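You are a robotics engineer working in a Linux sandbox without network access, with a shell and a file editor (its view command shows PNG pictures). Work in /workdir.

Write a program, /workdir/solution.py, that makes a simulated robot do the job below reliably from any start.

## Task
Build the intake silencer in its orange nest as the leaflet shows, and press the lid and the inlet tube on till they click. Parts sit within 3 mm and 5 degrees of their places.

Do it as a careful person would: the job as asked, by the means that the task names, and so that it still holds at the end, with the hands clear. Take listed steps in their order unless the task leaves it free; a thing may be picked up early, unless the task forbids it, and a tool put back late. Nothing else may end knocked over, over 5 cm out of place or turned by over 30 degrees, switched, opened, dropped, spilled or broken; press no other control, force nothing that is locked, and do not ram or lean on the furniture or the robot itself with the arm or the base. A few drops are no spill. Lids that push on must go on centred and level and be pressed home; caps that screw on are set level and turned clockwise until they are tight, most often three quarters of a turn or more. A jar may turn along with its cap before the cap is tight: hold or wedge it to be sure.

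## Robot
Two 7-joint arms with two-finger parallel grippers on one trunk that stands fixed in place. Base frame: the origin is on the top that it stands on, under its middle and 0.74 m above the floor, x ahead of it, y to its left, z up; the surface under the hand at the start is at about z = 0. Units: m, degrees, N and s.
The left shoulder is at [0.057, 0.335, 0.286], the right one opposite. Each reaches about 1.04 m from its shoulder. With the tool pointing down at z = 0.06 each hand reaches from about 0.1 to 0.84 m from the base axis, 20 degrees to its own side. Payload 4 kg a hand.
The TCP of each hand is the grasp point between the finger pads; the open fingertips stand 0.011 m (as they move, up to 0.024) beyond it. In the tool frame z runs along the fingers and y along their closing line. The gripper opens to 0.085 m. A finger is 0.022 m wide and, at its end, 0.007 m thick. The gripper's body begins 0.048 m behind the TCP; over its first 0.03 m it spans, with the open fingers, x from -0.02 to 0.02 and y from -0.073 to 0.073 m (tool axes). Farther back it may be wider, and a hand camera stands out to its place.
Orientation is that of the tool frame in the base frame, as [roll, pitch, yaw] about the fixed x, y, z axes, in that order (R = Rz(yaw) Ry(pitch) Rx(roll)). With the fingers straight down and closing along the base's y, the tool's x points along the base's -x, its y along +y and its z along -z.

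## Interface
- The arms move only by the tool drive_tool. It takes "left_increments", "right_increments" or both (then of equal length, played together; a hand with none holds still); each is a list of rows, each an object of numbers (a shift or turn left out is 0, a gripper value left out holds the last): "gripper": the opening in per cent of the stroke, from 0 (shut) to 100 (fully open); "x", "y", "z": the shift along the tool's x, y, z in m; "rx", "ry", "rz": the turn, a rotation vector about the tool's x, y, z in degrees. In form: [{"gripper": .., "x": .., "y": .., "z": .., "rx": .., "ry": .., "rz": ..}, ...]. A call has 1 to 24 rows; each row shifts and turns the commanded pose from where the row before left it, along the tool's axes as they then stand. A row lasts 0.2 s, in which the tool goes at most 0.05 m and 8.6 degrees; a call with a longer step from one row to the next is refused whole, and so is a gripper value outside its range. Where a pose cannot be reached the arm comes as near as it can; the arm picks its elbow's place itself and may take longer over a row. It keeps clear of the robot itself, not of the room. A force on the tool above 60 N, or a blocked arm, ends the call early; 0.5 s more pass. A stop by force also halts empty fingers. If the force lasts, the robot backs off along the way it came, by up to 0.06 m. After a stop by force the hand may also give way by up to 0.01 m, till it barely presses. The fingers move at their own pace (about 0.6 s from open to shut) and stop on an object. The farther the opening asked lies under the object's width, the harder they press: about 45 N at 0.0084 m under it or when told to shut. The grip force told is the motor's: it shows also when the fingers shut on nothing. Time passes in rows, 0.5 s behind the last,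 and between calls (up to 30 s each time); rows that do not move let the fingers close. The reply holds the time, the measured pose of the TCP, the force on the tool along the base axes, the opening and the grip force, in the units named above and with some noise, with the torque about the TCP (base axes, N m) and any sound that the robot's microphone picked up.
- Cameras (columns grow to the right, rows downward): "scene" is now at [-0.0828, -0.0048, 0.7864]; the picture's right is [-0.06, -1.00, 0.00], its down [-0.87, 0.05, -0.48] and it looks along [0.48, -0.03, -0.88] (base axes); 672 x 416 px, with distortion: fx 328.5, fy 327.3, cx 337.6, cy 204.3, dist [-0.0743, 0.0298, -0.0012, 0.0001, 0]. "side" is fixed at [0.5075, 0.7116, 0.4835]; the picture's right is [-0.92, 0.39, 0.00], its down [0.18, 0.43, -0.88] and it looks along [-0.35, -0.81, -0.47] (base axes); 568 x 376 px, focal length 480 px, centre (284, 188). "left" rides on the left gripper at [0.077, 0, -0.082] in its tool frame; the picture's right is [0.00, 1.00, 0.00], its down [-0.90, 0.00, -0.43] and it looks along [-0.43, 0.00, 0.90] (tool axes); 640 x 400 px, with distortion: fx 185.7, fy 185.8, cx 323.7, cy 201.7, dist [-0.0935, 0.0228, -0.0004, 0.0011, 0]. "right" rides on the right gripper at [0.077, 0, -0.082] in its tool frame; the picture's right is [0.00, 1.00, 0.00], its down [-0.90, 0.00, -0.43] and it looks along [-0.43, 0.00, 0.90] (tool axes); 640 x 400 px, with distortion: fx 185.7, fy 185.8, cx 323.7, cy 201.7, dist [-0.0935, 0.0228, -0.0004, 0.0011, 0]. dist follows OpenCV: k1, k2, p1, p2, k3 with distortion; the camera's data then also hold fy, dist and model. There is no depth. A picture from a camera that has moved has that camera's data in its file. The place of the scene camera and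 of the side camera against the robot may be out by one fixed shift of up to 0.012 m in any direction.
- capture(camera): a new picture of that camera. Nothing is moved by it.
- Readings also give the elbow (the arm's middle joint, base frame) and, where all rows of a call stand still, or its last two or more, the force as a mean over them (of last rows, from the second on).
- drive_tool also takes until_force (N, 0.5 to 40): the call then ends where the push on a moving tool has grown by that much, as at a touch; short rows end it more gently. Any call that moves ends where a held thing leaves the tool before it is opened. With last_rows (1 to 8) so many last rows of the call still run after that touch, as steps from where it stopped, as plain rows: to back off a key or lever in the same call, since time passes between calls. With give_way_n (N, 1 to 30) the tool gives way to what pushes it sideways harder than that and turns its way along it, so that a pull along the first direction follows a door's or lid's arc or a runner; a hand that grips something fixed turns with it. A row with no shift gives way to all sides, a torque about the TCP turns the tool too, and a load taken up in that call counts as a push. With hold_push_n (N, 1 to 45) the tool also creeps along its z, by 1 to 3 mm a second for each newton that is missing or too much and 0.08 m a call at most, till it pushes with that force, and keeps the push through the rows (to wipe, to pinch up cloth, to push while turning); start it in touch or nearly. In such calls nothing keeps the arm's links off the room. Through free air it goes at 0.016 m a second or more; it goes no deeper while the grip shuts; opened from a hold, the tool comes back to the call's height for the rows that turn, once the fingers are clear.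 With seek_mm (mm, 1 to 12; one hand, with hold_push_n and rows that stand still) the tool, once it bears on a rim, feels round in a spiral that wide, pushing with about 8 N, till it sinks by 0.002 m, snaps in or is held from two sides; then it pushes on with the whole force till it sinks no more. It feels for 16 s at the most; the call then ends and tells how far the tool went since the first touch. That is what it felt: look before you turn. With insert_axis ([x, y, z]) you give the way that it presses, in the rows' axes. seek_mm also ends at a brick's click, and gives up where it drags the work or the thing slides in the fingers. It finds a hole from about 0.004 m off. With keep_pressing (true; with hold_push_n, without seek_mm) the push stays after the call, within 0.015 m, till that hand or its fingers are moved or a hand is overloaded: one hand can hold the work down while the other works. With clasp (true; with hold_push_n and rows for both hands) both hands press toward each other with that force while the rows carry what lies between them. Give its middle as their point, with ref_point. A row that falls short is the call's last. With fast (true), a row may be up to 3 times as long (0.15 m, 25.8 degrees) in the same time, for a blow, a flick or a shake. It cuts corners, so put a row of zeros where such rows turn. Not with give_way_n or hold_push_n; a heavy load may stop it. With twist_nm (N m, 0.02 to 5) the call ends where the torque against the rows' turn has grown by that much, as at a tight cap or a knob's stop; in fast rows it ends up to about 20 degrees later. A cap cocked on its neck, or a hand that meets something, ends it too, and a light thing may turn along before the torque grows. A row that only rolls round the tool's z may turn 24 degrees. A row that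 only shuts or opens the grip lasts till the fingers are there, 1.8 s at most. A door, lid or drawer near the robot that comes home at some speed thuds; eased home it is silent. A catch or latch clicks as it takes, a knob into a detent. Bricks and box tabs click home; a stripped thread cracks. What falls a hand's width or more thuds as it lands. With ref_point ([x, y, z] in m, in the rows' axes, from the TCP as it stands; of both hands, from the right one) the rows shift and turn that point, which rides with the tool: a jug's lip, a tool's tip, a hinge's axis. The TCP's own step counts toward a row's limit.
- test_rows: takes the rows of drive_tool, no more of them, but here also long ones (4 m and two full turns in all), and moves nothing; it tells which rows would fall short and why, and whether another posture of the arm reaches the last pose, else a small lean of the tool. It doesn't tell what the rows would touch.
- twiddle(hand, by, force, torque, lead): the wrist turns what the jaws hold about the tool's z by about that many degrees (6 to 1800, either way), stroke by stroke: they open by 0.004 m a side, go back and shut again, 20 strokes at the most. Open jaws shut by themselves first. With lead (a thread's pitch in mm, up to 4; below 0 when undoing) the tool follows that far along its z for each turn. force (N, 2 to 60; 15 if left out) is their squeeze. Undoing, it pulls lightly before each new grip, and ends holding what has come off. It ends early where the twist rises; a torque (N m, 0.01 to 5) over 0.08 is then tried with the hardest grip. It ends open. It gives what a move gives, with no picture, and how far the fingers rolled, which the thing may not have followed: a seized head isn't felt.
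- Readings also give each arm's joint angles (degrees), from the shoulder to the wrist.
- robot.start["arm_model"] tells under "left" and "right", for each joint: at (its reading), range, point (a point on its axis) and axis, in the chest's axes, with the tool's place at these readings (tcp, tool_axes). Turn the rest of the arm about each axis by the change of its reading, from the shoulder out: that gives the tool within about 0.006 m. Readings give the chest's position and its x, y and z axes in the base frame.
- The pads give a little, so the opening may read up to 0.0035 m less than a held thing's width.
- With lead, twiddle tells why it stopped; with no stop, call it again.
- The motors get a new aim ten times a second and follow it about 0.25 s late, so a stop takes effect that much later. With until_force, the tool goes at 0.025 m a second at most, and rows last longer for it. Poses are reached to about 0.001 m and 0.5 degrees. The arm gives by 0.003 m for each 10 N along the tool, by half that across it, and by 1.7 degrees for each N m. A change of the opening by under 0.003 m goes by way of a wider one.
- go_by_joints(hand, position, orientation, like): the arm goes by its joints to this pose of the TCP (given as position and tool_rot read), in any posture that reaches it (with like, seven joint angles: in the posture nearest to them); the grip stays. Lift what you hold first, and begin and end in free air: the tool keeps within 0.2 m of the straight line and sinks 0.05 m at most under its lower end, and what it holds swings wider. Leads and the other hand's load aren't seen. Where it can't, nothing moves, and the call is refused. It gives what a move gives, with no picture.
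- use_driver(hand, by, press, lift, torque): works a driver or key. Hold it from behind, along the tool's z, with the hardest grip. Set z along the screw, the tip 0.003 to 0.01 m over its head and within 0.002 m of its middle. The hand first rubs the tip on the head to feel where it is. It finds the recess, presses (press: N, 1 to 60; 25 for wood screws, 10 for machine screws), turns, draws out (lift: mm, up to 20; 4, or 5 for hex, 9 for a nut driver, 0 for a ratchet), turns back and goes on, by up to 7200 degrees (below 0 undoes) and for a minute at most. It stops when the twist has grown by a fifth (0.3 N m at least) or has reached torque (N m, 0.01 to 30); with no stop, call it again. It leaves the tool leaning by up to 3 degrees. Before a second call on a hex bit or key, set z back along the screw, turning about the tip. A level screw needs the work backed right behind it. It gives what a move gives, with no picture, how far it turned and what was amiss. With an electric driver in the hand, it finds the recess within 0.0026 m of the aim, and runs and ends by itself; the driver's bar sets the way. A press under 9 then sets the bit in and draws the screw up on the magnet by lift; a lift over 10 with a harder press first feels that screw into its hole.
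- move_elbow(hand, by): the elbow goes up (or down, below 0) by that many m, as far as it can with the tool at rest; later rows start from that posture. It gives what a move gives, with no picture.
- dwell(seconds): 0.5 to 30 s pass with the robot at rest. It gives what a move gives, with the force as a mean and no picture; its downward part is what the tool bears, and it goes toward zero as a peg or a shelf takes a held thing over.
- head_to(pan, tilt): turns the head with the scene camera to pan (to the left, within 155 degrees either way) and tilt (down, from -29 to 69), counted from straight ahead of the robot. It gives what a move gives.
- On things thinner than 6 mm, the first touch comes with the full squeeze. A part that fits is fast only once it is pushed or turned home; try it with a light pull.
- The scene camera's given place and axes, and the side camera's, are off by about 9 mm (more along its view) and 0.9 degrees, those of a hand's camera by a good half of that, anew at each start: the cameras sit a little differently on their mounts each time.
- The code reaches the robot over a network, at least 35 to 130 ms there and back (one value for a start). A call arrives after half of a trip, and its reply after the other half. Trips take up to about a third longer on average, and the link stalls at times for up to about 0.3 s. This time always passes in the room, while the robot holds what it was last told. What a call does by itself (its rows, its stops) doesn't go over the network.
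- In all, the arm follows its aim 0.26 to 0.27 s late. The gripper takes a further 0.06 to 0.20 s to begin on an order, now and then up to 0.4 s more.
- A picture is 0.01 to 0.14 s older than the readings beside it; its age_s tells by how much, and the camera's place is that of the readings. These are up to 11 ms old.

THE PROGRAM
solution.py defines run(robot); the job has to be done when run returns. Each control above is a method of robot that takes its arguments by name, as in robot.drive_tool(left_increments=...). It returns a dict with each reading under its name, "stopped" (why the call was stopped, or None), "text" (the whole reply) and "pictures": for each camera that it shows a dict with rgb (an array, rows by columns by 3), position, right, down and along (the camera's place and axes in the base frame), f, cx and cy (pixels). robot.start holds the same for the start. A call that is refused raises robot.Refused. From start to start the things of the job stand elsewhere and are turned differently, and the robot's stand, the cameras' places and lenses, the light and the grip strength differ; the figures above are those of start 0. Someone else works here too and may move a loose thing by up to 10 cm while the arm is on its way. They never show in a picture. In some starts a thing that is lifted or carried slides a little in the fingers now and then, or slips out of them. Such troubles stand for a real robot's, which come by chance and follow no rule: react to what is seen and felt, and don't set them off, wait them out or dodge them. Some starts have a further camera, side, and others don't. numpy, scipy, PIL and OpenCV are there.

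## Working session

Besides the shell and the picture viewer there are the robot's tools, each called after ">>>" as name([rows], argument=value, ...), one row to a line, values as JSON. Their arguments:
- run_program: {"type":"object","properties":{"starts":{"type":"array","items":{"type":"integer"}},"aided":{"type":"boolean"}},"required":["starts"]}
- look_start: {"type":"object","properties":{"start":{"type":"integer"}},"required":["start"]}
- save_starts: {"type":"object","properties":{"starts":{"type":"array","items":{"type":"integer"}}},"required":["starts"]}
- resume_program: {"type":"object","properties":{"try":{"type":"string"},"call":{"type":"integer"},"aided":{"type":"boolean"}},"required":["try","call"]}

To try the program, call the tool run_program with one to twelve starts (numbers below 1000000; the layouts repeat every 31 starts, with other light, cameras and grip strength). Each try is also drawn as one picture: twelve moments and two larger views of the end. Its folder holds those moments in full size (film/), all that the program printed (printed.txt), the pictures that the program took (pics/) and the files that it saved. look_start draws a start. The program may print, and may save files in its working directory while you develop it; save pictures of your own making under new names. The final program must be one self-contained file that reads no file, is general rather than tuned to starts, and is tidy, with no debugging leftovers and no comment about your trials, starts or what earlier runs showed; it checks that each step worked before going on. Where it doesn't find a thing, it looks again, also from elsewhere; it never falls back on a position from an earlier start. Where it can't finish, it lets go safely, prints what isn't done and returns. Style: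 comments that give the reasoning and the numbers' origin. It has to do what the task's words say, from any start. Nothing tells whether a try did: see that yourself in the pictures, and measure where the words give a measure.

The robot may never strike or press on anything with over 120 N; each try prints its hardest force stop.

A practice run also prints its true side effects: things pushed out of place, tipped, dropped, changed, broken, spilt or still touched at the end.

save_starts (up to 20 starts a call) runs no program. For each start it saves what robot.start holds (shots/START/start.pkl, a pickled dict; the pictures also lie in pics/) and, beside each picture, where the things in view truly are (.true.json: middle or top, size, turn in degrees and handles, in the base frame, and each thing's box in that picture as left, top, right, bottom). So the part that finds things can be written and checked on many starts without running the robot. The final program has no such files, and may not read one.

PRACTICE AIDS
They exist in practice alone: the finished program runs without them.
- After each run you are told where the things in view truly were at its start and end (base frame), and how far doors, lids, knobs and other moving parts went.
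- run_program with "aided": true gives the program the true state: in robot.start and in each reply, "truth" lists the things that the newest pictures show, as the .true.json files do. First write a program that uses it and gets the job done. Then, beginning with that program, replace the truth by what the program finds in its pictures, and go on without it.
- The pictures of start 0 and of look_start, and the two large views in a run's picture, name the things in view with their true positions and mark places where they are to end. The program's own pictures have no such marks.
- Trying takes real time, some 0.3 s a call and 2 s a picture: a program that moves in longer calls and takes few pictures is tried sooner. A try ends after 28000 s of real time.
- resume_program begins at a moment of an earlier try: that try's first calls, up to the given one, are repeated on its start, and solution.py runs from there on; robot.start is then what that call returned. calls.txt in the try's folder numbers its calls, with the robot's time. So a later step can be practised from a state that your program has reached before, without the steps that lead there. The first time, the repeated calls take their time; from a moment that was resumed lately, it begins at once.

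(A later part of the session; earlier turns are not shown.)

>>> run_program(starts=[0,2,23,24,26,28], aided=true)

```text
start 0: the program ran to its end; ended at 313 s after 266 calls; force stops 0; side effects: none; picture: runs/011_start0/film.png
truly, at the start (base frame, m): silencer bowl middle [0.364, -0.022, 0.013], turned -117.0 degrees; slotted core middle [0.294, 0.129, 0.018], turned -9.0 degrees; pleated element middle [0.306, 0.197, 0.016], turned 39.0 degrees; silencer lid middle [0.238, -0.16, 0.019], turned 31.0 degrees; inlet tube middle [0.137, -0.178, 0.023], turned 178.0 degrees; leaflet middle [0.547, 0.138, 0.133], turned -86.0 degrees; white peg board middle [0.32, -0.14, 0.009], turned -90.0 degrees
truly, at the end (base frame, m): silencer bowl middle [0.27, 0.05, 0.023], turned -122.0 degrees; slotted core middle [0.19, 0.189, 0.018], turned -25.0 degrees; pleated element middle [0.306, 0.197, 0.016], turned 39.0 degrees; silencer lid middle [0.238, -0.16, 0.019], turned 31.0 degrees; inlet tube middle [0.137, -0.178, 0.023], turned 178.0 degrees; leaflet middle [0.547, 0.138, 0.133], turned -86.0 degrees; white peg board middle [0.32, -0.14, 0.009], turned -90.0 degrees

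#143 PICK right core at [294.1, 129.5, 18.0] tilt 0.0 err [0.1, 0.5, 0.0] true tilt 0 yaw/lean [-90.0, 0.0] direct 20.0
trouble: the core is no longer where it was
#154 PICK right core at [294.2, 129.4, 18.0] tilt 0.0 err [0.2, 0.4, 0.0] true tilt 0 yaw/lean [-90.0, 0.0] direct 20.0
trouble: the core is no longer where it was
#165 PICK right core at [294.3, 129.5, 18.0] tilt 0.0 err [0.3, 0.5, 0.0] true tilt 0 yaw/lean [-90.0, 0.0] direct 20.0
#176 grip core gap 15.6 foot [1.0, 0.0, 44.4] seen [-0.6, 0.0, 1.1] 0.4 fit 0.77 true [0.0, 0.3, -0.0] 1 foot z 0.0
trouble: no way to carry the core
#179 grip core gap 15.6 foot [1.0, 0.0, 44.4] seen [-0.4, 0.0, 1.1] -0.6 fit 0.69 true [-0.2, -0.1, -0.5] 1 foot z 20.5
   #183 t220.3 {'until_force': 3} [191.0, 188.3, 44.4] F [0.7, -0.7, 1.4] gap 15.6 stopped in row 10 (right hand): the force on  []
#193 PICK right core at [191.9, 189.7, 18.0] tilt 0.0 err [-0.1, 0.7, 0.0] true tilt 0 yaw/lean [-75.0, 0.0] direct 20.0
#201 grip core gap 16.1 foot [0.2, 0.0, 45.2] seen [-0.7, 0.0, 1.7] -0.6 fit 0.76 true [-0.2, 0.2, -0.0] 0 foot z 0.0
trouble: no way to carry the core
#204 grip core gap 16.1 foot [0.2, 0.0, 45.2] seen [-0.7, 0.0, 0.9] -0.2 fit 0.66 true [0.2, 0.5, -0.2] 0 foot z 19.8
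   #208 t247.9 {'until_force': 3} [189.4, 189.0, 45.0] F [0.7, -0.6, 1.5] gap 16.1 stopped in row 10 (right hand): the force on  []
#218 PICK right core at [189.8, 189.5, 18.0] tilt 0.0 err [-0.2, 0.5, 0.0] true tilt 0 yaw/lean [-90.0, 0.0] direct 20.0
#229 grip core gap 16.6 foot [0.2, 0.0, 45.0] seen [-0.6, 0.0, 1.3] -0.1 fit 0.57 true [-0.0, 0.8, 0.0] 2 foot z 0.0
trouble: no way to carry the core
#232 grip core gap 16.6 foot [0.2, 0.0, 45.0] seen [-0.4, 0.0, 1.3] 0.0 fit 0.58 true [0.1, 0.1, -0.9] 2 foot z 20.1
   #236 t279.1 {'until_force': 3} [190.3, 188.2, 44.9] F [-0.1, 0.6, 0.5] gap 15.9 stopped in row 10 (right hand): the force on  []
#246 PICK right core at [191.0, 189.3, 18.0] tilt 0.0 err [-0.0, 0.3, 0.0] true tilt 0 yaw/lean [-75.0, 0.0] direct 20.0
#257 grip core gap 15.6 foot [0.5, 0.0, 45.2] seen [-0.8, 0.0, 1.2] -0.3 fit 0.69 true [0.3, 0.1, 0.0] 1 foot z 0.0
trouble: no way to carry the core
#260 grip core gap 15.6 foot [0.5, 0.0, 45.2] seen [-0.9, 0.0, 1.1] -0.1 fit 0.68 true [-0.6, 0.0, -0.4] 2 foot z 20.6
   #264 t310.2 {'until_force': 3} [189.8, 188.7, 45.0] F [0.6, 0.2, 0.9] gap 15.6 stopped in row 10 (right hand): the force on  []
not finished: the core would not go in
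END calls 266 pictures 60 cpu 36 sim [312.9]

start 2: the program ran to its end; ended at 229 s after 180 calls; force stops 0; side effects: none; picture: runs/011_start2/film.png
truly, at the start (base frame, m): silencer bowl middle [0.832, 0.107, 0.013], turned -77.0 degrees; slotted core middle [0.661, 0.003, 0.018], turned -25.0 degrees; pleated element middle [0.577, -0.072, 0.016], turned -74.0 degrees; silencer lid middle [0.718, -0.008, 0.019], turned 90.0 degrees; inlet tube middle [0.334, 0.092, 0.023], turned -149.0 degrees; leaflet middle [0.597, -0.274, 0.133], turned -177.0 degrees; white peg board middle [0.36, -0.02, 0.009], turned -180.0 degrees
truly, at the end (base frame, m): silencer bowl middle [0.55, 0.029, 0.023], turned -77.0 degrees; slotted core middle [0.661, 0.003, 0.018], turned -25.0 degrees; pleated element middle [0.577, -0.072, 0.016], turned -74.0 degrees; silencer lid middle [0.718, -0.008, 0.019], turned 90.0 degrees; inlet tube middle [0.334, 0.092, 0.023], turned -149.0 degrees; leaflet middle [0.597, -0.274, 0.133], turned -177.0 degrees; white peg board middle [0.36, -0.02, 0.009], turned -180.0 degrees
6, 4.7, 1.6] [-0.25, -0.15, 0.36] nest [550.38, 29.49] 270.0
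#42 PICK left bowl at [832.0, 106.8, 12.5] tilt 0.0 err [0.0, -0.2, -0.5] true tilt 0 yaw/lean [165.0, 20.0] direct 20.0
#50 grip bowl gap 55.7 foot [-6.4, 0.0, 32.2] seen [-1.2, -0.0, 2.8] 0.9 fit 0.85 true [0.2, -0.1, -0.5] 0 foot z -0.0
#53 grip bowl gap 55.7 foot [-6.4, 0.0, 32.2] seen [-0.9, 0.0, 2.7] 1.5 fit 0.79 true [0.1, -0.3, -0.1] 0 foot z 28.4
   #61 t89.1 {'until_force': 4} [545.2, 30.5, 41.9] F [-0.1, -0.5, 0.5] gap 55.7 stopped in row 9 (left hand): the force on th []
#62 grip bowl gap 55.7 foot [-6.4, 0.0, 32.2] seen [3.8, 0.0, -3.7] -2.5 fit 0.70 true [0.3, 0.2, -1.0] 0 foot z 9.5
#70 confirm bowl at [549.9, 29.2, 22.5] tilt 0.0 err [-0.1, 0.2, -0.5] true tilt 0 off home [-0.5, -0.3, -0.0] s0.65
the bowl is seated
#78 PICK left core at [661.3, 3.2, 18.0] tilt 0.0 err [0.3, 0.2, 0.0] true tilt 0 yaw/lean [-180.0, 0.0] direct 20.0
trouble: the core is no longer where it was
#89 PICK left core at [661.3, 3.2, 18.0] tilt 0.0 err [0.3, 0.2, 0.0] true tilt 0 yaw/lean [120.0, 0.0] direct 20.0
trouble: the core is no longer where it was
#100 PICK left core at [661.3, 3.2, 18.0] tilt 0.0 err [0.3, 0.2, 0.0] true tilt 0 yaw/lean [-180.0, 0.0] direct 20.0
trouble: the core is no longer where it was
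#111 PICK left core at [661.2, 3.1, 18.0] tilt 0.0 err [0.2, 0.1, 0.0] true tilt 0 yaw/lean [120.0, 0.0] direct 20.0
trouble: the core is no longer where it was
#122 PICK left core at [661.4, 3.3, 18.0] tilt 0.0 err [0.4, 0.3, 0.0] true tilt 0 yaw/lean [-180.0, 0.0] direct 20.0
trouble: the core is no longer where it was
#133 PICK left core at [661.3, 3.2, 18.0] tilt 0.0 err [0.3, 0.2, 0.0] true tilt 0 yaw/lean [120.0, 0.0] direct 20.0
trouble: the core is no longer where it was
#144 PICK left core at [661.4, 3.1, 18.0] tilt 0.0 err [0.4, 0.1, 0.0] true tilt 0 yaw/lean [-180.0, 0.0] direct 20.0
trouble: the core is no longer where it was
#155 PICK left core at [661.4, 3.3, 18.0] tilt 0.0 err [0.4, 0.3, 0.0] true tilt 0 yaw/lean [120.0, 0.0] direct 20.0
trouble: the core is no longer where it was
#166 PICK left core at [661.4, 3.1, 18.0] tilt 0.0 err [0.4, 0.1, 0.0] true tilt 0 yaw/lean [-180.0, 0.0] direct 20.0
trouble: the core is no longer where it was
#177 PICK left core at [661.3, 2.7, 18.0] tilt 0.0 err [0.3, -0.3, 0.0] true tilt 0 yaw/lean [120.0, 0.0] direct 20.0
trouble: the core is no longer where it was
not finished: the core would not go in
END calls 180 pictures 47 cpu 31 sim [228.9]

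start 23: the program ran to its end; ended at 409 s after 299 calls; force stops 0; side effects: none; picture: runs/011_start23/film.png
truly, at the start (base frame, m): silencer bowl middle [0.328, 0.218, 0.013], turned -180.0 degrees; slotted core middle [0.397, -0.101, 0.008], turned 121.0 degrees; pleated element middle [0.185, 0.011, 0.016], turned -92.0 degrees; silencer lid middle [0.162, 0.227, 0.019], turned 114.0 degrees; inlet tube middle [0.424, 0.051, 0.023], turned -31.0 degrees; white peg board middle [0.345, -0.119, 0.009], turned -59.0 degrees; leaflet middle [0.616, 0.156, 0.133], turned -96.0 degrees
truly, at the end (base frame, m): silencer bowl middle [0.32, 0.051, 0.023], turned -175.0 degrees; slotted core middle [0.32, 0.05, 0.032], turned 115.0 degrees; pleated element middle [0.32, 0.051, 0.03], turned -91.0 degrees; silencer lid middle [0.32, 0.051, 0.047], turned 115.0 degrees; inlet tube middle [0.32, 0.051, 0.078], turned -16.0 degrees; leaflet middle [0.616, 0.156, 0.133], turned -96.0 degrees; white peg board middle [0.345, -0.119, 0.009], turned -59.0 degrees
t [-0.0, -0.0, 45.8] seen [-1.3, 0.0, 2.3] 0.3 fit 0.65 true [0.8, 0.7, 0.2] 0 foot z 60.7
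   #206 t285.9 {'until_force': 4} [318.7, 50.3, 59.9] F [0.8, 0.3, 0.5] gap 42.0 stopped in row 15 (left hand): the force on t []
#207 grip element gap 42.0 foot [-0.0, -0.0, 45.8] seen [-1.1, 0.0, 2.2] -0.0 fit 0.67 true [0.6, 0.1, -0.4] 0 foot z 14.1
#215 confirm element at [319.0, 49.8, 28.4] tilt 0.8 err [-0.0, -0.2, -1.6] true tilt 0 off home [-0.1, -0.9, -1.1] s0.60
the element is seated
#225 PICK right lid at [162.1, 227.0, 18.5] tilt 0.0 err [0.1, 0.0, -0.5] true tilt 0 yaw/lean [-105.0, 0.0] direct 20.0
#236 grip lid gap 55.5 foot [0.5, 0.0, 30.2] seen [-1.9, 0.0, 1.1] 1.9 fit 0.41 true [-1.0, -0.5, -0.5] 1 foot z -0.0
#239 grip lid gap 55.5 foot [0.5, 0.0, 30.2] seen [-0.6, -0.0, 0.7] 0.8 fit 0.57 true [-0.7, -0.6, -0.6] 1 foot z 58.9
   #247 t342.0 {'until_force': 4} [319.3, 50.4, 59.4] F [0.4, -0.4, 0.1] gap 55.5 stopped in row 8 (right hand): the force on t []
   #248 t344.9 {'until_force': 18} [319.6, 50.9, 58.1] F [-2.8, -4.3, 15.1] gap 55.5  ['heard: snap']
#249 grip lid gap 55.5 foot [0.5, 0.0, 30.2] seen [1.5, 0.0, -0.8] -0.6 fit 0.60 true [-1.2, 0.6, -0.6] 0 foot z 27.9
   #250 t346.5 {} [319.7, 50.9, 58.1] F [-1.7, -0.8, 8.2] gap 55.5  []
#258 confirm lid at [320.1, 50.0, 44.7] tilt 1.0 err [0.1, 0.0, -2.3] true tilt 0 off home [-0.2, 0.0, -1.8] s0.60
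the lid is seated
#266 PICK right tube at [424.5, 50.9, 23.0] tilt 0.0 err [0.5, -0.1, 0.0] true tilt 0 yaw/lean [-120.0, 0.0] direct 20.0
#277 grip tube gap 13.5 foot [0.9, 0.0, 43.2] seen [0.1, -0.0, 0.0] -0.3 fit 0.27 true [1.5, 0.2, -0.0] 0 foot z 0.0
#280 grip tube gap 13.5 foot [0.9, 0.0, 43.2] seen [0.3, 0.0, -0.7] 0.1 fit 0.48 true [0.4, -0.1, -0.2] 0 foot z 119.8
   #287 t392.4 {'until_force': 4} [320.3, 50.0, 106.2] F [-0.9, -0.9, 0.7] gap 13.5 stopped in row 5 (right hand): the force on t []
   #288 t396.5 {'until_force': 18} [319.9, 49.3, 98.5] F [-0.1, -0.3, 1.0] gap 13.5 stopped in row 17 (right hand): the force on  ['heard: snap']
#289 grip tube gap 13.5 foot [0.9, 0.0, 43.2] seen [0.0, -0.0, -0.4] -0.3 fit 0.32 true [1.0, -0.4, 0.3] 0 foot z 55.3
#297 confirm tube at [321.3, 50.5, 75.0] tilt 3.7 err [1.3, -0.5, -3.0] true tilt 0 off home [1.0, 1.8, -3.0] s0.71
   CONFIRM WRONG False {'name': 'inlet tube', 'centre': [0.32, 0.051, 0.078], 'size': [0.016, 0.016, 0.046], 'yaw': -16.0, 'tilt': 0, 'foot_top_z': [0.055, 0.101]}
the tube is seated
END calls 299 pictures 65 cpu 37 sim [409.2]

start 24: the program ran to its end; ended at 415 s after 326 calls; force stops 0; side effects: none; picture: runs/011_start24/film.png
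truly, at the start (base frame, m): silencer bowl middle [0.318, 0.246, 0.013], turned -126.0 degrees; slotted core middle [0.231, -0.051, 0.028], turned 107.0 degrees; pleated element middle [0.317, -0.044, 0.016], turned 116.0 degrees; silencer lid middle [0.033, -0.112, 0.019], turned 99.0 degrees; inlet tube middle [0.112, -0.068, 0.023], turned 59.0 degrees; leaflet middle [0.51, -0.042, 0.133], turned -98.0 degrees; white peg board middle [0.27, -0.24, 0.009], turned -90.0 degrees
truly, at the end (base frame, m): silencer bowl middle [0.22, -0.051, 0.023], turned 175.0 degrees; slotted core middle [0.221, -0.051, 0.032], turned -81.0 degrees; pleated element middle [0.22, -0.051, 0.03], turned 116.0 degrees; silencer lid middle [0.22, -0.051, 0.047], turned 100.0 degrees; inlet tube middle [0.22, -0.051, 0.078], turned 74.0 degrees; white peg board middle [0.27, -0.24, 0.009], turned -90.0 degrees; blue elements bin middle [0.53, 0.57, 0.045], turned -88.0 degrees; leaflet middle [0.51, -0.042, 0.133], turned -98.0 degrees
] direct 20.0
#226 grip element gap 41.4 foot [-0.2, 0.0, 46.6] seen [-0.0, 0.0, 1.2] -1.0 fit 0.79 true [1.0, -0.0, -0.5] 0 foot z 0.0
#229 grip element gap 41.4 foot [-0.2, 0.0, 46.6] seen [-1.4, -0.0, 1.9] 0.4 fit 0.73 true [1.1, -0.4, -0.6] 0 foot z 59.9
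   #236 t300.1 {'until_force': 4} [220.4, -49.7, 60.6] F [0.6, 0.0, 0.7] gap 41.4 stopped in row 16 (left hand): the force on t []
#237 grip element gap 41.4 foot [-0.2, 0.0, 46.6] seen [-1.9, 0.0, 2.9] 0.7 fit 0.66 true [1.5, 0.0, -0.5] 0 foot z 14.0
#245 confirm element at [220.3, -50.6, 29.0] tilt 1.8 err [-0.7, 0.4, -1.0] true tilt 0 off home [-0.5, -1.6, -0.5] s0.65
the element is seated
#254 PICK left lid at [33.0, -111.4, 18.5] tilt 0.0 err [-0.0, 0.6, -0.5] true tilt 0 yaw/lean [90.0, 0.0] direct 20.0
#263 grip lid gap 56.1 foot [-0.2, 0.0, 30.3] seen [-1.9, 0.0, 1.7] 1.7 fit 0.69 true [0.4, 0.2, -0.5] 0 foot z 0.0
#266 grip lid gap 56.1 foot [-0.2, 0.0, 30.3] seen [-0.3, 0.0, 0.6] 0.7 fit 0.72 true [0.1, 0.4, -0.6] 0 foot z 58.9
   #274 t348.8 {'until_force': 4} [220.5, -49.2, 59.7] F [-1.0, 0.1, 1.1] gap 56.1 stopped in row 8 (left hand): the force on th []
   #275 t351.6 {'until_force': 18} [220.5, -49.6, 58.2] F [-1.4, 2.7, 15.0] gap 56.1  ['heard: snap']
#276 grip lid gap 56.1 foot [-0.2, 0.0, 30.3] seen [-0.2, 0.0, 0.3] 0.6 fit 0.66 true [0.6, -0.5, -0.6] 0 foot z 27.9
   #277 t353.0 {} [220.5, -49.7, 58.2] F [-0.5, 1.4, 9.1] gap 56.1  []
#285 confirm lid at [220.3, -49.1, 45.7] tilt 1.1 err [0.3, -0.1, -1.3] true tilt 0 off home [-0.3, 0.0, -0.8] s0.69
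the lid is seated
#293 PICK left tube at [112.0, -67.6, 23.0] tilt 0.0 err [-0.0, 0.4, 0.0] true tilt 0 yaw/lean [90.0, -10.0] direct 20.0
#304 grip tube gap 13.3 foot [4.5, 0.0, 43.3] seen [-1.0, 0.0, 2.4] 0.4 fit 0.88 true [2.0, -0.1, -0.4] 1 foot z -0.0
#307 grip tube gap 13.3 foot [4.5, 0.0, 43.3] seen [-0.7, 0.0, 2.4] 0.2 fit 0.84 true [2.6, 0.6, -0.5] 0 foot z 120.0
   #314 t399.0 {'until_force': 4} [220.9, -52.2, 107.3] F [-0.5, 1.0, 0.3] gap 13.3 stopped in row 5 (left hand): the force on th []
   #315 t403.0 {'until_force': 18} [220.9, -51.8, 99.0] F [-0.2, 1.3, 1.3] gap 13.3 stopped in row 17 (left hand): the force on t ['heard: snap']
#316 grip tube gap 13.3 foot [4.5, 0.0, 43.3] seen [0.8, 0.0, 1.4] -0.8 fit 0.55 true [2.3, -0.4, -0.8] 0 foot z 55.6
#324 confirm tube at [220.7, -49.7, 76.8] tilt 0.6 err [0.7, 1.3, -1.2] true tilt 0 off home [0.0, -0.4, -1.2] s0.76
the tube is seated
END calls 326 pictures 68 cpu 39 sim [414.8]

start 26: the program ran to its end; ended at 586 s after 416 calls; force stops 0; side effects: none; picture: runs/011_start26/film.png
truly, at the start (base frame, m): silencer bowl middle [0.304, 0.233, 0.013], turned -53.0 degrees; slotted core middle [0.421, -0.12, 0.03], turned -64.0 degrees; pleated element middle [0.423, 0.11, 0.016], turned -152.0 degrees; silencer lid middle [0.169, 0.059, 0.019], turned -115.0 degrees; inlet tube middle [0.324, -0.114, 0.023], turned -143.0 degrees; leaflet middle [0.619, 0.012, 0.133], turned -80.0 degrees; white peg board middle [0.392, -0.121, 0.009], turned -98.0 degrees
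truly, at the end (base frame, m): silencer bowl middle [0.319, 0.05, 0.023], turned -69.0 degrees; slotted core middle [0.32, 0.05, 0.032], turned 99.0 degrees; pleated element middle [0.319, 0.05, 0.03], turned -122.0 degrees; silencer lid middle [0.319, 0.05, 0.047], turned -134.0 degrees; inlet tube middle [0.319, 0.05, 0.078], turned -143.0 degrees; white peg board middle [0.392, -0.121, 0.009], turned -98.0 degrees
6] F [0.1, 1.1, 0.5] gap 56.1 stopped in row 20 (right hand): the force on  ['heard: snap']
#325 grip lid gap 56.1 foot [-0.1, 0.0, 30.4] seen [0.9, 0.0, -0.4] 1.8 fit 0.38 true [-1.5, 0.0, 3.7] 0 foot z 32.2
trouble: the lid stopped short of its seat
#328 grip lid gap 56.1 foot [-0.1, 0.0, 30.4] seen [-1.4, 0.0, 1.3] 3.4 fit 0.36 true [-1.9, -0.1, 3.8] 1 foot z 91.3
   #333 t481.0 {'until_force': 3} [153.8, 144.7, 52.8] F [0.3, -0.9, 0.4] gap 56.1 stopped in row 6 (right hand): the force on t []
#343 PICK right lid at [153.2, 143.5, 37.0] tilt 0.0 err [-0.8, 0.5, 0.0] true tilt 0 yaw/lean [-90.0, 0.0] direct 20.0
#354 grip lid gap 56.1 foot [0.2, 0.0, 29.8] seen [-1.7, 0.0, 1.8] 0.7 fit 0.55 true [-1.1, 0.3, -0.0] 0 foot z 18.5
#357 grip lid gap 56.1 foot [0.2, 0.0, 29.8] seen [-1.4, 0.0, 1.8] 0.6 fit 0.61 true [-0.5, -0.2, 0.7] 1 foot z 61.2
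   #365 t521.6 {'until_force': 4} [319.9, 50.1, 58.3] F [1.4, 0.7, 0.3] gap 56.1 stopped in row 8 (right hand): the force on t []
   #366 t524.3 {'until_force': 18} [319.7, 50.3, 58.0] F [-1.5, -4.8, 16.3] gap 56.1  []
#367 grip lid gap 56.1 foot [0.2, 0.0, 29.8] seen [-1.0, 0.0, 1.0] -0.2 fit 0.57 true [-1.5, 0.3, -0.3] 0 foot z 28.2
   #368 t525.9 {} [319.7, 50.3, 58.0] F [-0.8, -0.5, 8.4] gap 56.1  []
#376 confirm lid at [318.7, 49.5, 45.3] tilt 1.8 err [-1.3, 0.5, -1.7] true tilt 0 off home [-0.9, 0.0, -1.2] s0.60
the lid is seated
#384 PICK right tube at [324.1, -114.2, 23.0] tilt 0.0 err [0.1, -0.2, 0.0] true tilt 0 yaw/lean [-135.0, 0.0] direct 20.0
#393 grip tube gap 13.0 foot [-0.2, 0.0, 43.2] seen [1.2, 0.0, 0.7] -3.0 fit 0.54 true [-1.3, 0.3, -0.0] 1 foot z -0.0
#396 grip tube gap 13.0 foot [-0.2, 0.0, 43.2] seen [-2.0, 0.0, 0.1] 2.5 fit 0.66 true [-1.3, 0.1, 0.1] 0 foot z 75.1
   #404 t570.1 {'until_force': 4} [320.2, 50.7, 99.0] F [1.3, -0.1, 1.5] gap 13.0 stopped in row 9 (right hand): the force on t ['heard: snap']
   #405 t572.9 {'until_force': 18} [320.4, 50.7, 99.0] F [0.5, 0.0, 0.9] gap 13.0 stopped in row 10 (right hand): the force on  []
#406 grip tube gap 13.0 foot [-0.2, 0.0, 43.2] seen [0.9, -0.0, 1.1] -2.7 fit 0.69 true [-1.4, -0.5, 0.8] 0 foot z 55.8
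#414 confirm tube at [318.5, 49.9, 75.4] tilt 0.3 err [-0.5, -0.1, -2.6] true tilt 0 off home [-0.9, 0.1, -2.6] s0.71
   CONFIRM WRONG False {'name': 'inlet tube', 'centre': [0.319, 0.05, 0.078], 'size': [0.016, 0.016, 0.046], 'yaw': -143.0, 'tilt': 0, 'foot_top_z': [0.055, 0.101]}
the tube is seated
END calls 416 pictures 87 cpu 57 sim [585.7]

start 28: the program ran to its end; ended at 229 s after 187 calls; force stops 0; side effects: none; picture: runs/011_start28/film.png
truly, at the start (base frame, m): silencer bowl middle [0.054, -0.12, 0.013], turned 64.0 degrees; slotted core middle [0.406, -0.003, 0.018], turned 58.0 degrees; pleated element middle [0.219, 0.062, 0.016], turned 45.0 degrees; silencer lid middle [0.33, -0.432, 0.019], turned -179.0 degrees; inlet tube middle [0.1, -0.216, 0.023], turned 147.0 degrees; leaflet middle [0.562, 0.006, 0.133], turned -96.0 degrees
truly, at the end (base frame, m): silencer bowl middle [0.271, -0.1, 0.023], turned 64.0 degrees; slotted core middle [0.406, -0.003, 0.018], turned 58.0 degrees; pleated element middle [0.219, 0.062, 0.016], turned 45.0 degrees; silencer lid middle [0.33, -0.432, 0.019], turned -179.0 degrees; inlet tube middle [0.1, -0.216, 0.023], turned 147.0 degrees; leaflet middle [0.562, 0.006, 0.133], turned -96.0 degrees; white peg board middle [0.32, -0.29, 0.009], turned -90.0 degrees
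 0.59, -0.57] nest [269.75, -99.48] 0.2
#45 PICK left bowl at [54.1, -119.9, 12.5] tilt 0.0 err [0.1, 0.1, -0.5] true tilt 0 yaw/lean [90.0, 0.0] direct 20.0
#57 grip bowl gap 55.9 foot [-0.8, -0.0, 30.0] seen [-1.7, 0.0, 3.4] 0.5 fit 0.61 true [0.6, 0.3, -0.5] 0 foot z 0.0
#60 grip bowl gap 55.9 foot [-0.8, -0.0, 30.0] seen [-1.1, 0.0, 3.5] -2.0 fit 0.62 true [1.0, 0.0, -0.3] 0 foot z 27.2
   #68 t107.5 {'until_force': 4} [270.6, -100.8, 39.6] F [-0.3, -0.2, 0.3] gap 55.9 stopped in row 7 (left hand): the force on th []
#69 grip bowl gap 55.9 foot [-0.8, -0.0, 30.0] seen [-2.1, 0.0, 4.0] -4.0 fit 0.54 true [-0.0, -0.4, -0.9] 0 foot z 9.6
#77 confirm bowl at [270.8, -100.6, 22.5] tilt 0.0 err [-0.2, -0.6, -0.5] true tilt 0 off home [0.5, -0.5, -0.0] s0.61
the bowl is seated
#85 PICK left core at [406.0, -3.0, 18.0] tilt 0.0 err [-0.0, 0.0, 0.0] true tilt 0 yaw/lean [120.0, 0.0] direct 20.0
trouble: the core is no longer where it was
#96 PICK left core at [406.0, -3.2, 18.0] tilt 0.0 err [-0.0, -0.2, 0.0] true tilt 0 yaw/lean [120.0, 0.0] direct 20.0
trouble: the core is no longer where it was
#107 PICK left core at [405.9, -3.1, 18.0] tilt 0.0 err [-0.1, -0.1, 0.0] true tilt 0 yaw/lean [120.0, 0.0] direct 20.0
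trouble: the core is no longer where it was
#118 PICK left core at [406.1, -3.1, 18.0] tilt 0.0 err [0.1, -0.1, 0.0] true tilt 0 yaw/lean [120.0, 0.0] direct 20.0
trouble: the core is no longer where it was
#129 PICK left core at [405.9, -3.3, 18.0] tilt 0.0 err [-0.1, -0.3, 0.0] true tilt 0 yaw/lean [120.0, 0.0] direct 20.0
trouble: the core is no longer where it was
#140 PICK left core at [406.3, -3.0, 18.0] tilt 0.0 err [0.3, 0.0, 0.0] true tilt 0 yaw/lean [120.0, 0.0] direct 20.0
trouble: the core is no longer where it was
#151 PICK left core at [405.8, -3.3, 18.0] tilt 0.0 err [-0.2, -0.3, 0.0] true tilt 0 yaw/lean [120.0, 0.0] direct 20.0
trouble: the core is no longer where it was
#162 PICK left core at [405.6, -2.9, 18.0] tilt 0.0 err [-0.4, 0.1, 0.0] true tilt 0 yaw/lean [120.0, 0.0] direct 20.0
trouble: the core is no longer where it was
#173 PICK left core at [406.0, -3.3, 18.0] tilt 0.0 err [0.0, -0.3, 0.0] true tilt 0 yaw/lean [120.0, 0.0] direct 20.0
trouble: the core is no longer where it was
#184 PICK left core at [406.0, -3.1, 18.0] tilt 0.0 err [0.0, -0.1, 0.0] true tilt 0 yaw/lean [120.0, 0.0] direct 20.0
trouble: the core is no longer where it was
not finished: the core would not go in
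END calls 187 pictures 47 cpu 30 sim [228.5]
```

```bash
cd /workdir; ls; wc -l src/*; cat src/a_geometry.py src/b_view.py
```

```text
dev
pics
runs
shots
solution.py
src
start0
  124 src/a_geometry.py
  128 src/b_view.py
  159 src/c_bench.py
  155 src/d_parts.py
  154 src/e_world.py
  266 src/f_arm.py
  472 src/g_job.py
 1458 total
"""Builds the intake silencer in its nest: bowl, core, element, lid, inlet tube.

The head camera finds the nest, the leaflet and the wall. Each hand camera is calibrated on the
nest and then measures the parts, which are all bodies of revolution. Every move is first played
through on a model of the arm and the bench. Each part goes round one loop (look, grip, carry,
feel into place, look) until a picture shows it seated, so a part that was moved, slid or fell is
simply found again. Lengths are in metres and angles in radians unless a name says otherwise.
"""
import copy
import functools
import itertools
from collections import namedtuple

import cv2
import numpy as np
from scipy.optimize import least_squares
from scipy.spatial.transform import Rotation

MM = 1e-3
DEG = np.pi / 180
UP = np.array([0.0, 0.0, 1.0])
HANDS = ('left', 'right')


class Stuck(Exception):
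    """The job cannot go on."""


class Upset(Exception):
    """A step went wrong in a way that a fresh look and another attempt may mend."""


# ------------------------------------------------------------------------------------ geometry

def norm(v):
    return np.linalg.norm(v, axis=-1)


def unit(v):
    return v / np.maximum(norm(v), 1e-12)[..., None]


def heading(angle):
    return np.stack([np.cos(angle), np.sin(angle), np.zeros_like(angle)], -1)


def spin(angle):
    """Matrix of a turn about the vertical."""
    return Rotation.from_rotvec(UP * angle).as_matrix()


def wrap(angle):
    return (angle + np.pi) % (2 * np.pi) - np.pi


def angle_between(a, b):
    return np.arccos(np.clip((unit(a) * unit(b)).sum(-1), -1, 1))


def ramp(value, low, high):
    return np.clip((value - low) / (high - low), 0, 1)


def grid(*axes):
    """Every combination of the given values, one to a row."""
    return np.stack(np.meshgrid(*axes, indexing='ij'), -1).reshape(-1, len(axes)).astype(float)


def axes_along(axis):
    """Some right-handed axes whose third is the given one."""
    side = unit(np.cross(axis, UP if abs(axis[2]) < 0.7 else [1, 0, 0]))
    return np.c_[side, np.cross(axis, side), axis]


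def tool_axes(pose):
    """Tool axes (as columns) of poses [x, y, z, yaw, lean].

    The fingers always close along a level line, so five numbers are enough. At yaw 0 the camera
    is on the robot's side of the hand; a positive lean tips the hand so that the camera is on top.
    """
    out, lean = heading(pose[..., 3]), pose[..., 4, None]
    x = -out * np.cos(lean) + UP * np.sin(lean)
    z = -out * np.sin(lean) - UP * np.cos(lean)
    return np.stack([x, np.cross(z, x), z], -1)


class Block:
    """A convex solid, given by outward normals and a point on each face."""

    def __init__(self, normals, points, margin=0.0):
        self.normals = np.float32(normals)
        self.offsets = np.float32((self.normals * points).sum(1) + margin)[:, None]

    def distance(self, columns):
        return (self.normals @ columns - self.offsets).max(0)


def box(origin, yaw, low, high, margin=0.0):
    axes = spin(yaw).T
    corners = origin + np.array([low] * 3 + [high] * 3) @ axes
    return Block(np.r_[-axes, axes], corners, margin)


class Cylinder:
    """A rod from foot to top, or a sleeve if it has a bore."""

    def __init__(self, foot, top, radius, bore=-1.0, margin=0.0):
        along = np.subtract(top, foot)
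        self.foot, self.axes = np.float32(foot)[:, None], np.float32(axes_along(unit(along)).T)
        self.length, self.radius, self.bore, self.margin = map(float, (norm(along), radius, bore, margin))

    def distance(self, columns):
        x, y, along = self.axes @ (columns - self.foot)
        across = np.sqrt(x * x + y * y)
        side, end = np.maximum(across - self.radius, self.bore - across), np.maximum(-along, along - self.length)
        return np.where((side > 0) & (end > 0), np.sqrt(side * side + end * end), np.maximum(side, end)) - self.margin


def clearance(solids, points):
    """Distance from each point to the nearest of the solids; negative inside one."""
    columns = np.ascontiguousarray(points.reshape(-1, 3).T, np.float32)
    return functools.reduce(np.minimum, (solid.distance(columns) for solid in solids)).reshape(points.shape[:-1])


# ------------------------------------------------------------------------------------ pictures

GREEN, ORANGE, AMBER, BLUE, WHITE, DARK = range(6)
MAT_COLOUR = np.float32([0.71, 1.0, 0.85])  # red, green and blue of the mat against white paper
PEDESTAL = 20  # added to pixel values, it makes that ratio the same at any exposure


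class View:
    """One picture with its camera, its colours sorted into the materials of the job."""

    def __init__(self, data):
        self.focal = np.array([data['f'], data.get('fy', data['f'])])
        self.centre = np.array([data['cx'], data['cy']])
        self.lens = np.array(data.get('dist', np.zeros(5)), float)
        self.position = np.array(data['position'], float)
        self.axes = Rotation.from_matrix(np.c_[data['right'], data['down'], data['along']]).as_matrix()
        self.usable = np.ones(data['rgb'].shape[:2], np.float32)

        # The mat fills much of any picture, so it is the reference for exposure and colour cast.
        rgb = cv2.GaussianBlur(data['rgb'].astype(np.float32), (0, 0), 0.5)
        mat = (rgb[..., 1] > 1.2 * rgb[..., 0]) & (rgb[..., 1] > 1.05 * rgb[..., 2])
        reference = np.median(rgb[mat] if mat.mean() > 0.02 else rgb.reshape(-1, 3), axis=0)
        level = reference[1] + 1
        balance = (level + PEDESTAL) * MAT_COLOUR / (reference + PEDESTAL)
        rgb = np.maximum((rgb + PEDESTAL) * balance - PEDESTAL, 0) / level
        self.tone = np.sqrt(rgb + 0.05)
        light = rgb.mean(-1)
        red = (rgb[..., 0] - rgb[..., 1]) / (light + 0.15)
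        blue = (rgb[..., 2] - rgb[..., 1]) / (light + 0.15)
        grey = ramp(red, -0.2, -0.1) * ramp(red, 0.3, 0.15) * ramp(blue, 0.4, 0.2) * ramp(blue, -0.4, -0.25)
        self.materials = np.stack([
            ramp(red, -0.08, -0.18) * ramp(blue, 0.05, -0.03) * ramp(light, 0.25, 0.4),
            ramp(red, 0.15, 0.35) * ramp(blue + red, -0.1, 0.1) * ramp(light, 0.3, 0.5),
            ramp(red, -0.05, 0.1) * ramp(blue + red, 0.1, -0.1) * ramp(blue, -0.15, -0.3),
            ramp(blue, 0.15, 0.4) * ramp(red, -0.1, -0.25),
            grey * ramp(light, 0.8, 1.15),
            np.maximum(grey * ramp(light, 1.0, 0.7), ramp(rgb.max(-1), 0.5, 0.3)),
        ]).astype(np.float32)

    def remounted(self, mount):
        """The same picture with the camera shifted and turned by mount, in its own axes."""
        view = copy.copy(self)
        view.position = self.position + self.axes @ mount[:3]
        view.axes = self.axes @ Rotation.from_rotvec(mount[3:]).as_matrix()
        return view

    def project(self, points):
        local = (points - self.position) @ self.axes
        depth = np.maximum(local[..., 2], 1e-3)
        x, y = local[..., 0] / depth, local[..., 1] / depth
        k1, k2, p1, p2, k3 = self.lens
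        r2 = np.minimum(x * x + y * y, 6.0)  # beyond the picture's corners the lens model folds back
        radial = 1 + r2 * (k1 + r2 * (k2 + r2 * k3))
        bent = np.stack([x * (radial + 2 * p1 * y + 2 * p2 * x) + p2 * r2,
                         y * (radial + 2 * p1 * y + 2 * p2 * x) + p1 * r2], -1)
        return np.clip(bent * self.focal + self.centre, -2000, 2000)

    def on_level(self, pixels, height):
        """Where the rays through these pixels meet a level plane."""
        flat = ((np.reshape(pixels, (-1, 1, 2)) - self.centre) / self.focal).astype(float)
        flat = cv2.undistortPointsIter(flat, np.eye(3), self.lens, None, None, (3, 30, 1e-7))[:, 0]
        rays = np.c_[flat, np.ones(len(flat))] @ self.axes.T
        return self.position + rays * (height - self.position[2]) / np.minimum(rays[:, 2:], -1e-3)

    def plan_view(self, image, corner, size, step):
        """An image of this view laid on the level plane through corner; rows run along x."""
        cells = grid(np.arange(size), np.arange(size), [0]).reshape(size, size, 3)
        return sample(image, self.project(corner + step * cells))


def sample(image, pixels, method=cv2.INTER_LINEAR):
    """Interpolated values of an image at pixels of any array shape; zero outside the picture."""
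    flat = pixels.reshape(-1, 2).astype(np.float32)
    padded = np.pad(flat, ((0, 256 - len(flat) % 256), (0, 0))).reshape(-1, 256, 2)
    values = cv2.remap(image, padded, None, method).reshape(-1, *image.shape[2:])
    return values[:len(flat)].reshape(pixels.shape[:-1] + image.shape[2:])


def find_edges(view, points, tangents, reach):
    """The colour edge nearest to each model point: its pixel, its normal and whether it was found."""
    pixels = view.project(points)
    along = unit(view.project(points + 0.1 * MM * tangents) - pixels)
    normals = along[:, ::-1] * [1, -1]
    steps = np.arange(-reach - 0.75, reach + 0.8, 0.25)
    line = pixels[:, None] + steps[:, None] * normals[:, None]
    tones = np.mean([sample(view.tone, line + side * along[:, None], cv2.INTER_CUBIC) for side in (-0.7, 0, 0.7)], 0)
    strength, steps = norm(tones[:, 4:] - tones[:, :-4]), steps[2:-2]
    before, here, after = strength[:, :-2], strength[:, 1:-1], strength[:, 2:]
    peaks = here * (here >= before) * (here > after) * np.exp(-0.5 * (steps[1:-1] / reach) ** 2)
    best = np.arange(len(points)), peaks.argmax(1)
    vertex = 0.5 * (after - before)[best] / np.maximum((2 * here - before - after)[best], 1e-6)
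    shift = steps[1:-1][best[1]] + 0.25 * np.clip(vertex, -0.5, 0.5)
    found = (peaks[best] > 0.035) & (sample(view.usable, pixels) > 0.99)  # 0.035: about twice the grain
    return pixels + shift[:, None] * normals, normals, found


def fit_edges(guess, spread, place, outline, reaches):
    """Adjusts some numbers until a model's edges lie on the edges in the pictures.

    place(x) gives the views and the model's origin and axes; outline(view, origin, axes) gives the
    points and tangents, in the model's axes, that a view should show. spread is how far each number
    may be off. Returns the numbers and the share of the outline that has an edge within 0.7 pixel.
    """
    x = np.array(guess, float)
    for reach in reaches:
        views, origin, axes = place(x)
        marks, total = [], 0
        for view in views:
            points, tangents = outline(view, origin, axes)
            world = origin + points @ axes.T
            pixels, normals, found = find_edges(view, world, tangents @ axes.T, reach)
            marks.append((points[found], pixels[found], normals[found]))
            total += (sample(view.usable, view.project(world)) > 0.99).sum()

        def misses(trial):
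            views, origin, axes = place(trial)
            return np.concatenate([((view.project(origin + points @ axes.T) - pixels) * normals).sum(1)
                                   for view, (points, pixels, normals) in zip(views, marks)])

        miss = misses(x)
        slopes = np.stack([(misses(x + 1e-3 * step) - miss) / 1e-3 for step in np.diag(spread)], 1)
        for _ in range(4):
            weighted = slopes.T / (1 + (4 * miss / reach) ** 2)  # Cauchy weights drop foreign edges
            x = x - spread * np.linalg.solve(weighted @ slopes + np.eye(len(x)), weighted @ miss + (x - guess) / spread)
            miss = misses(x)
    return x, (np.abs(miss) < 0.7).sum() / max(total, 20)
```

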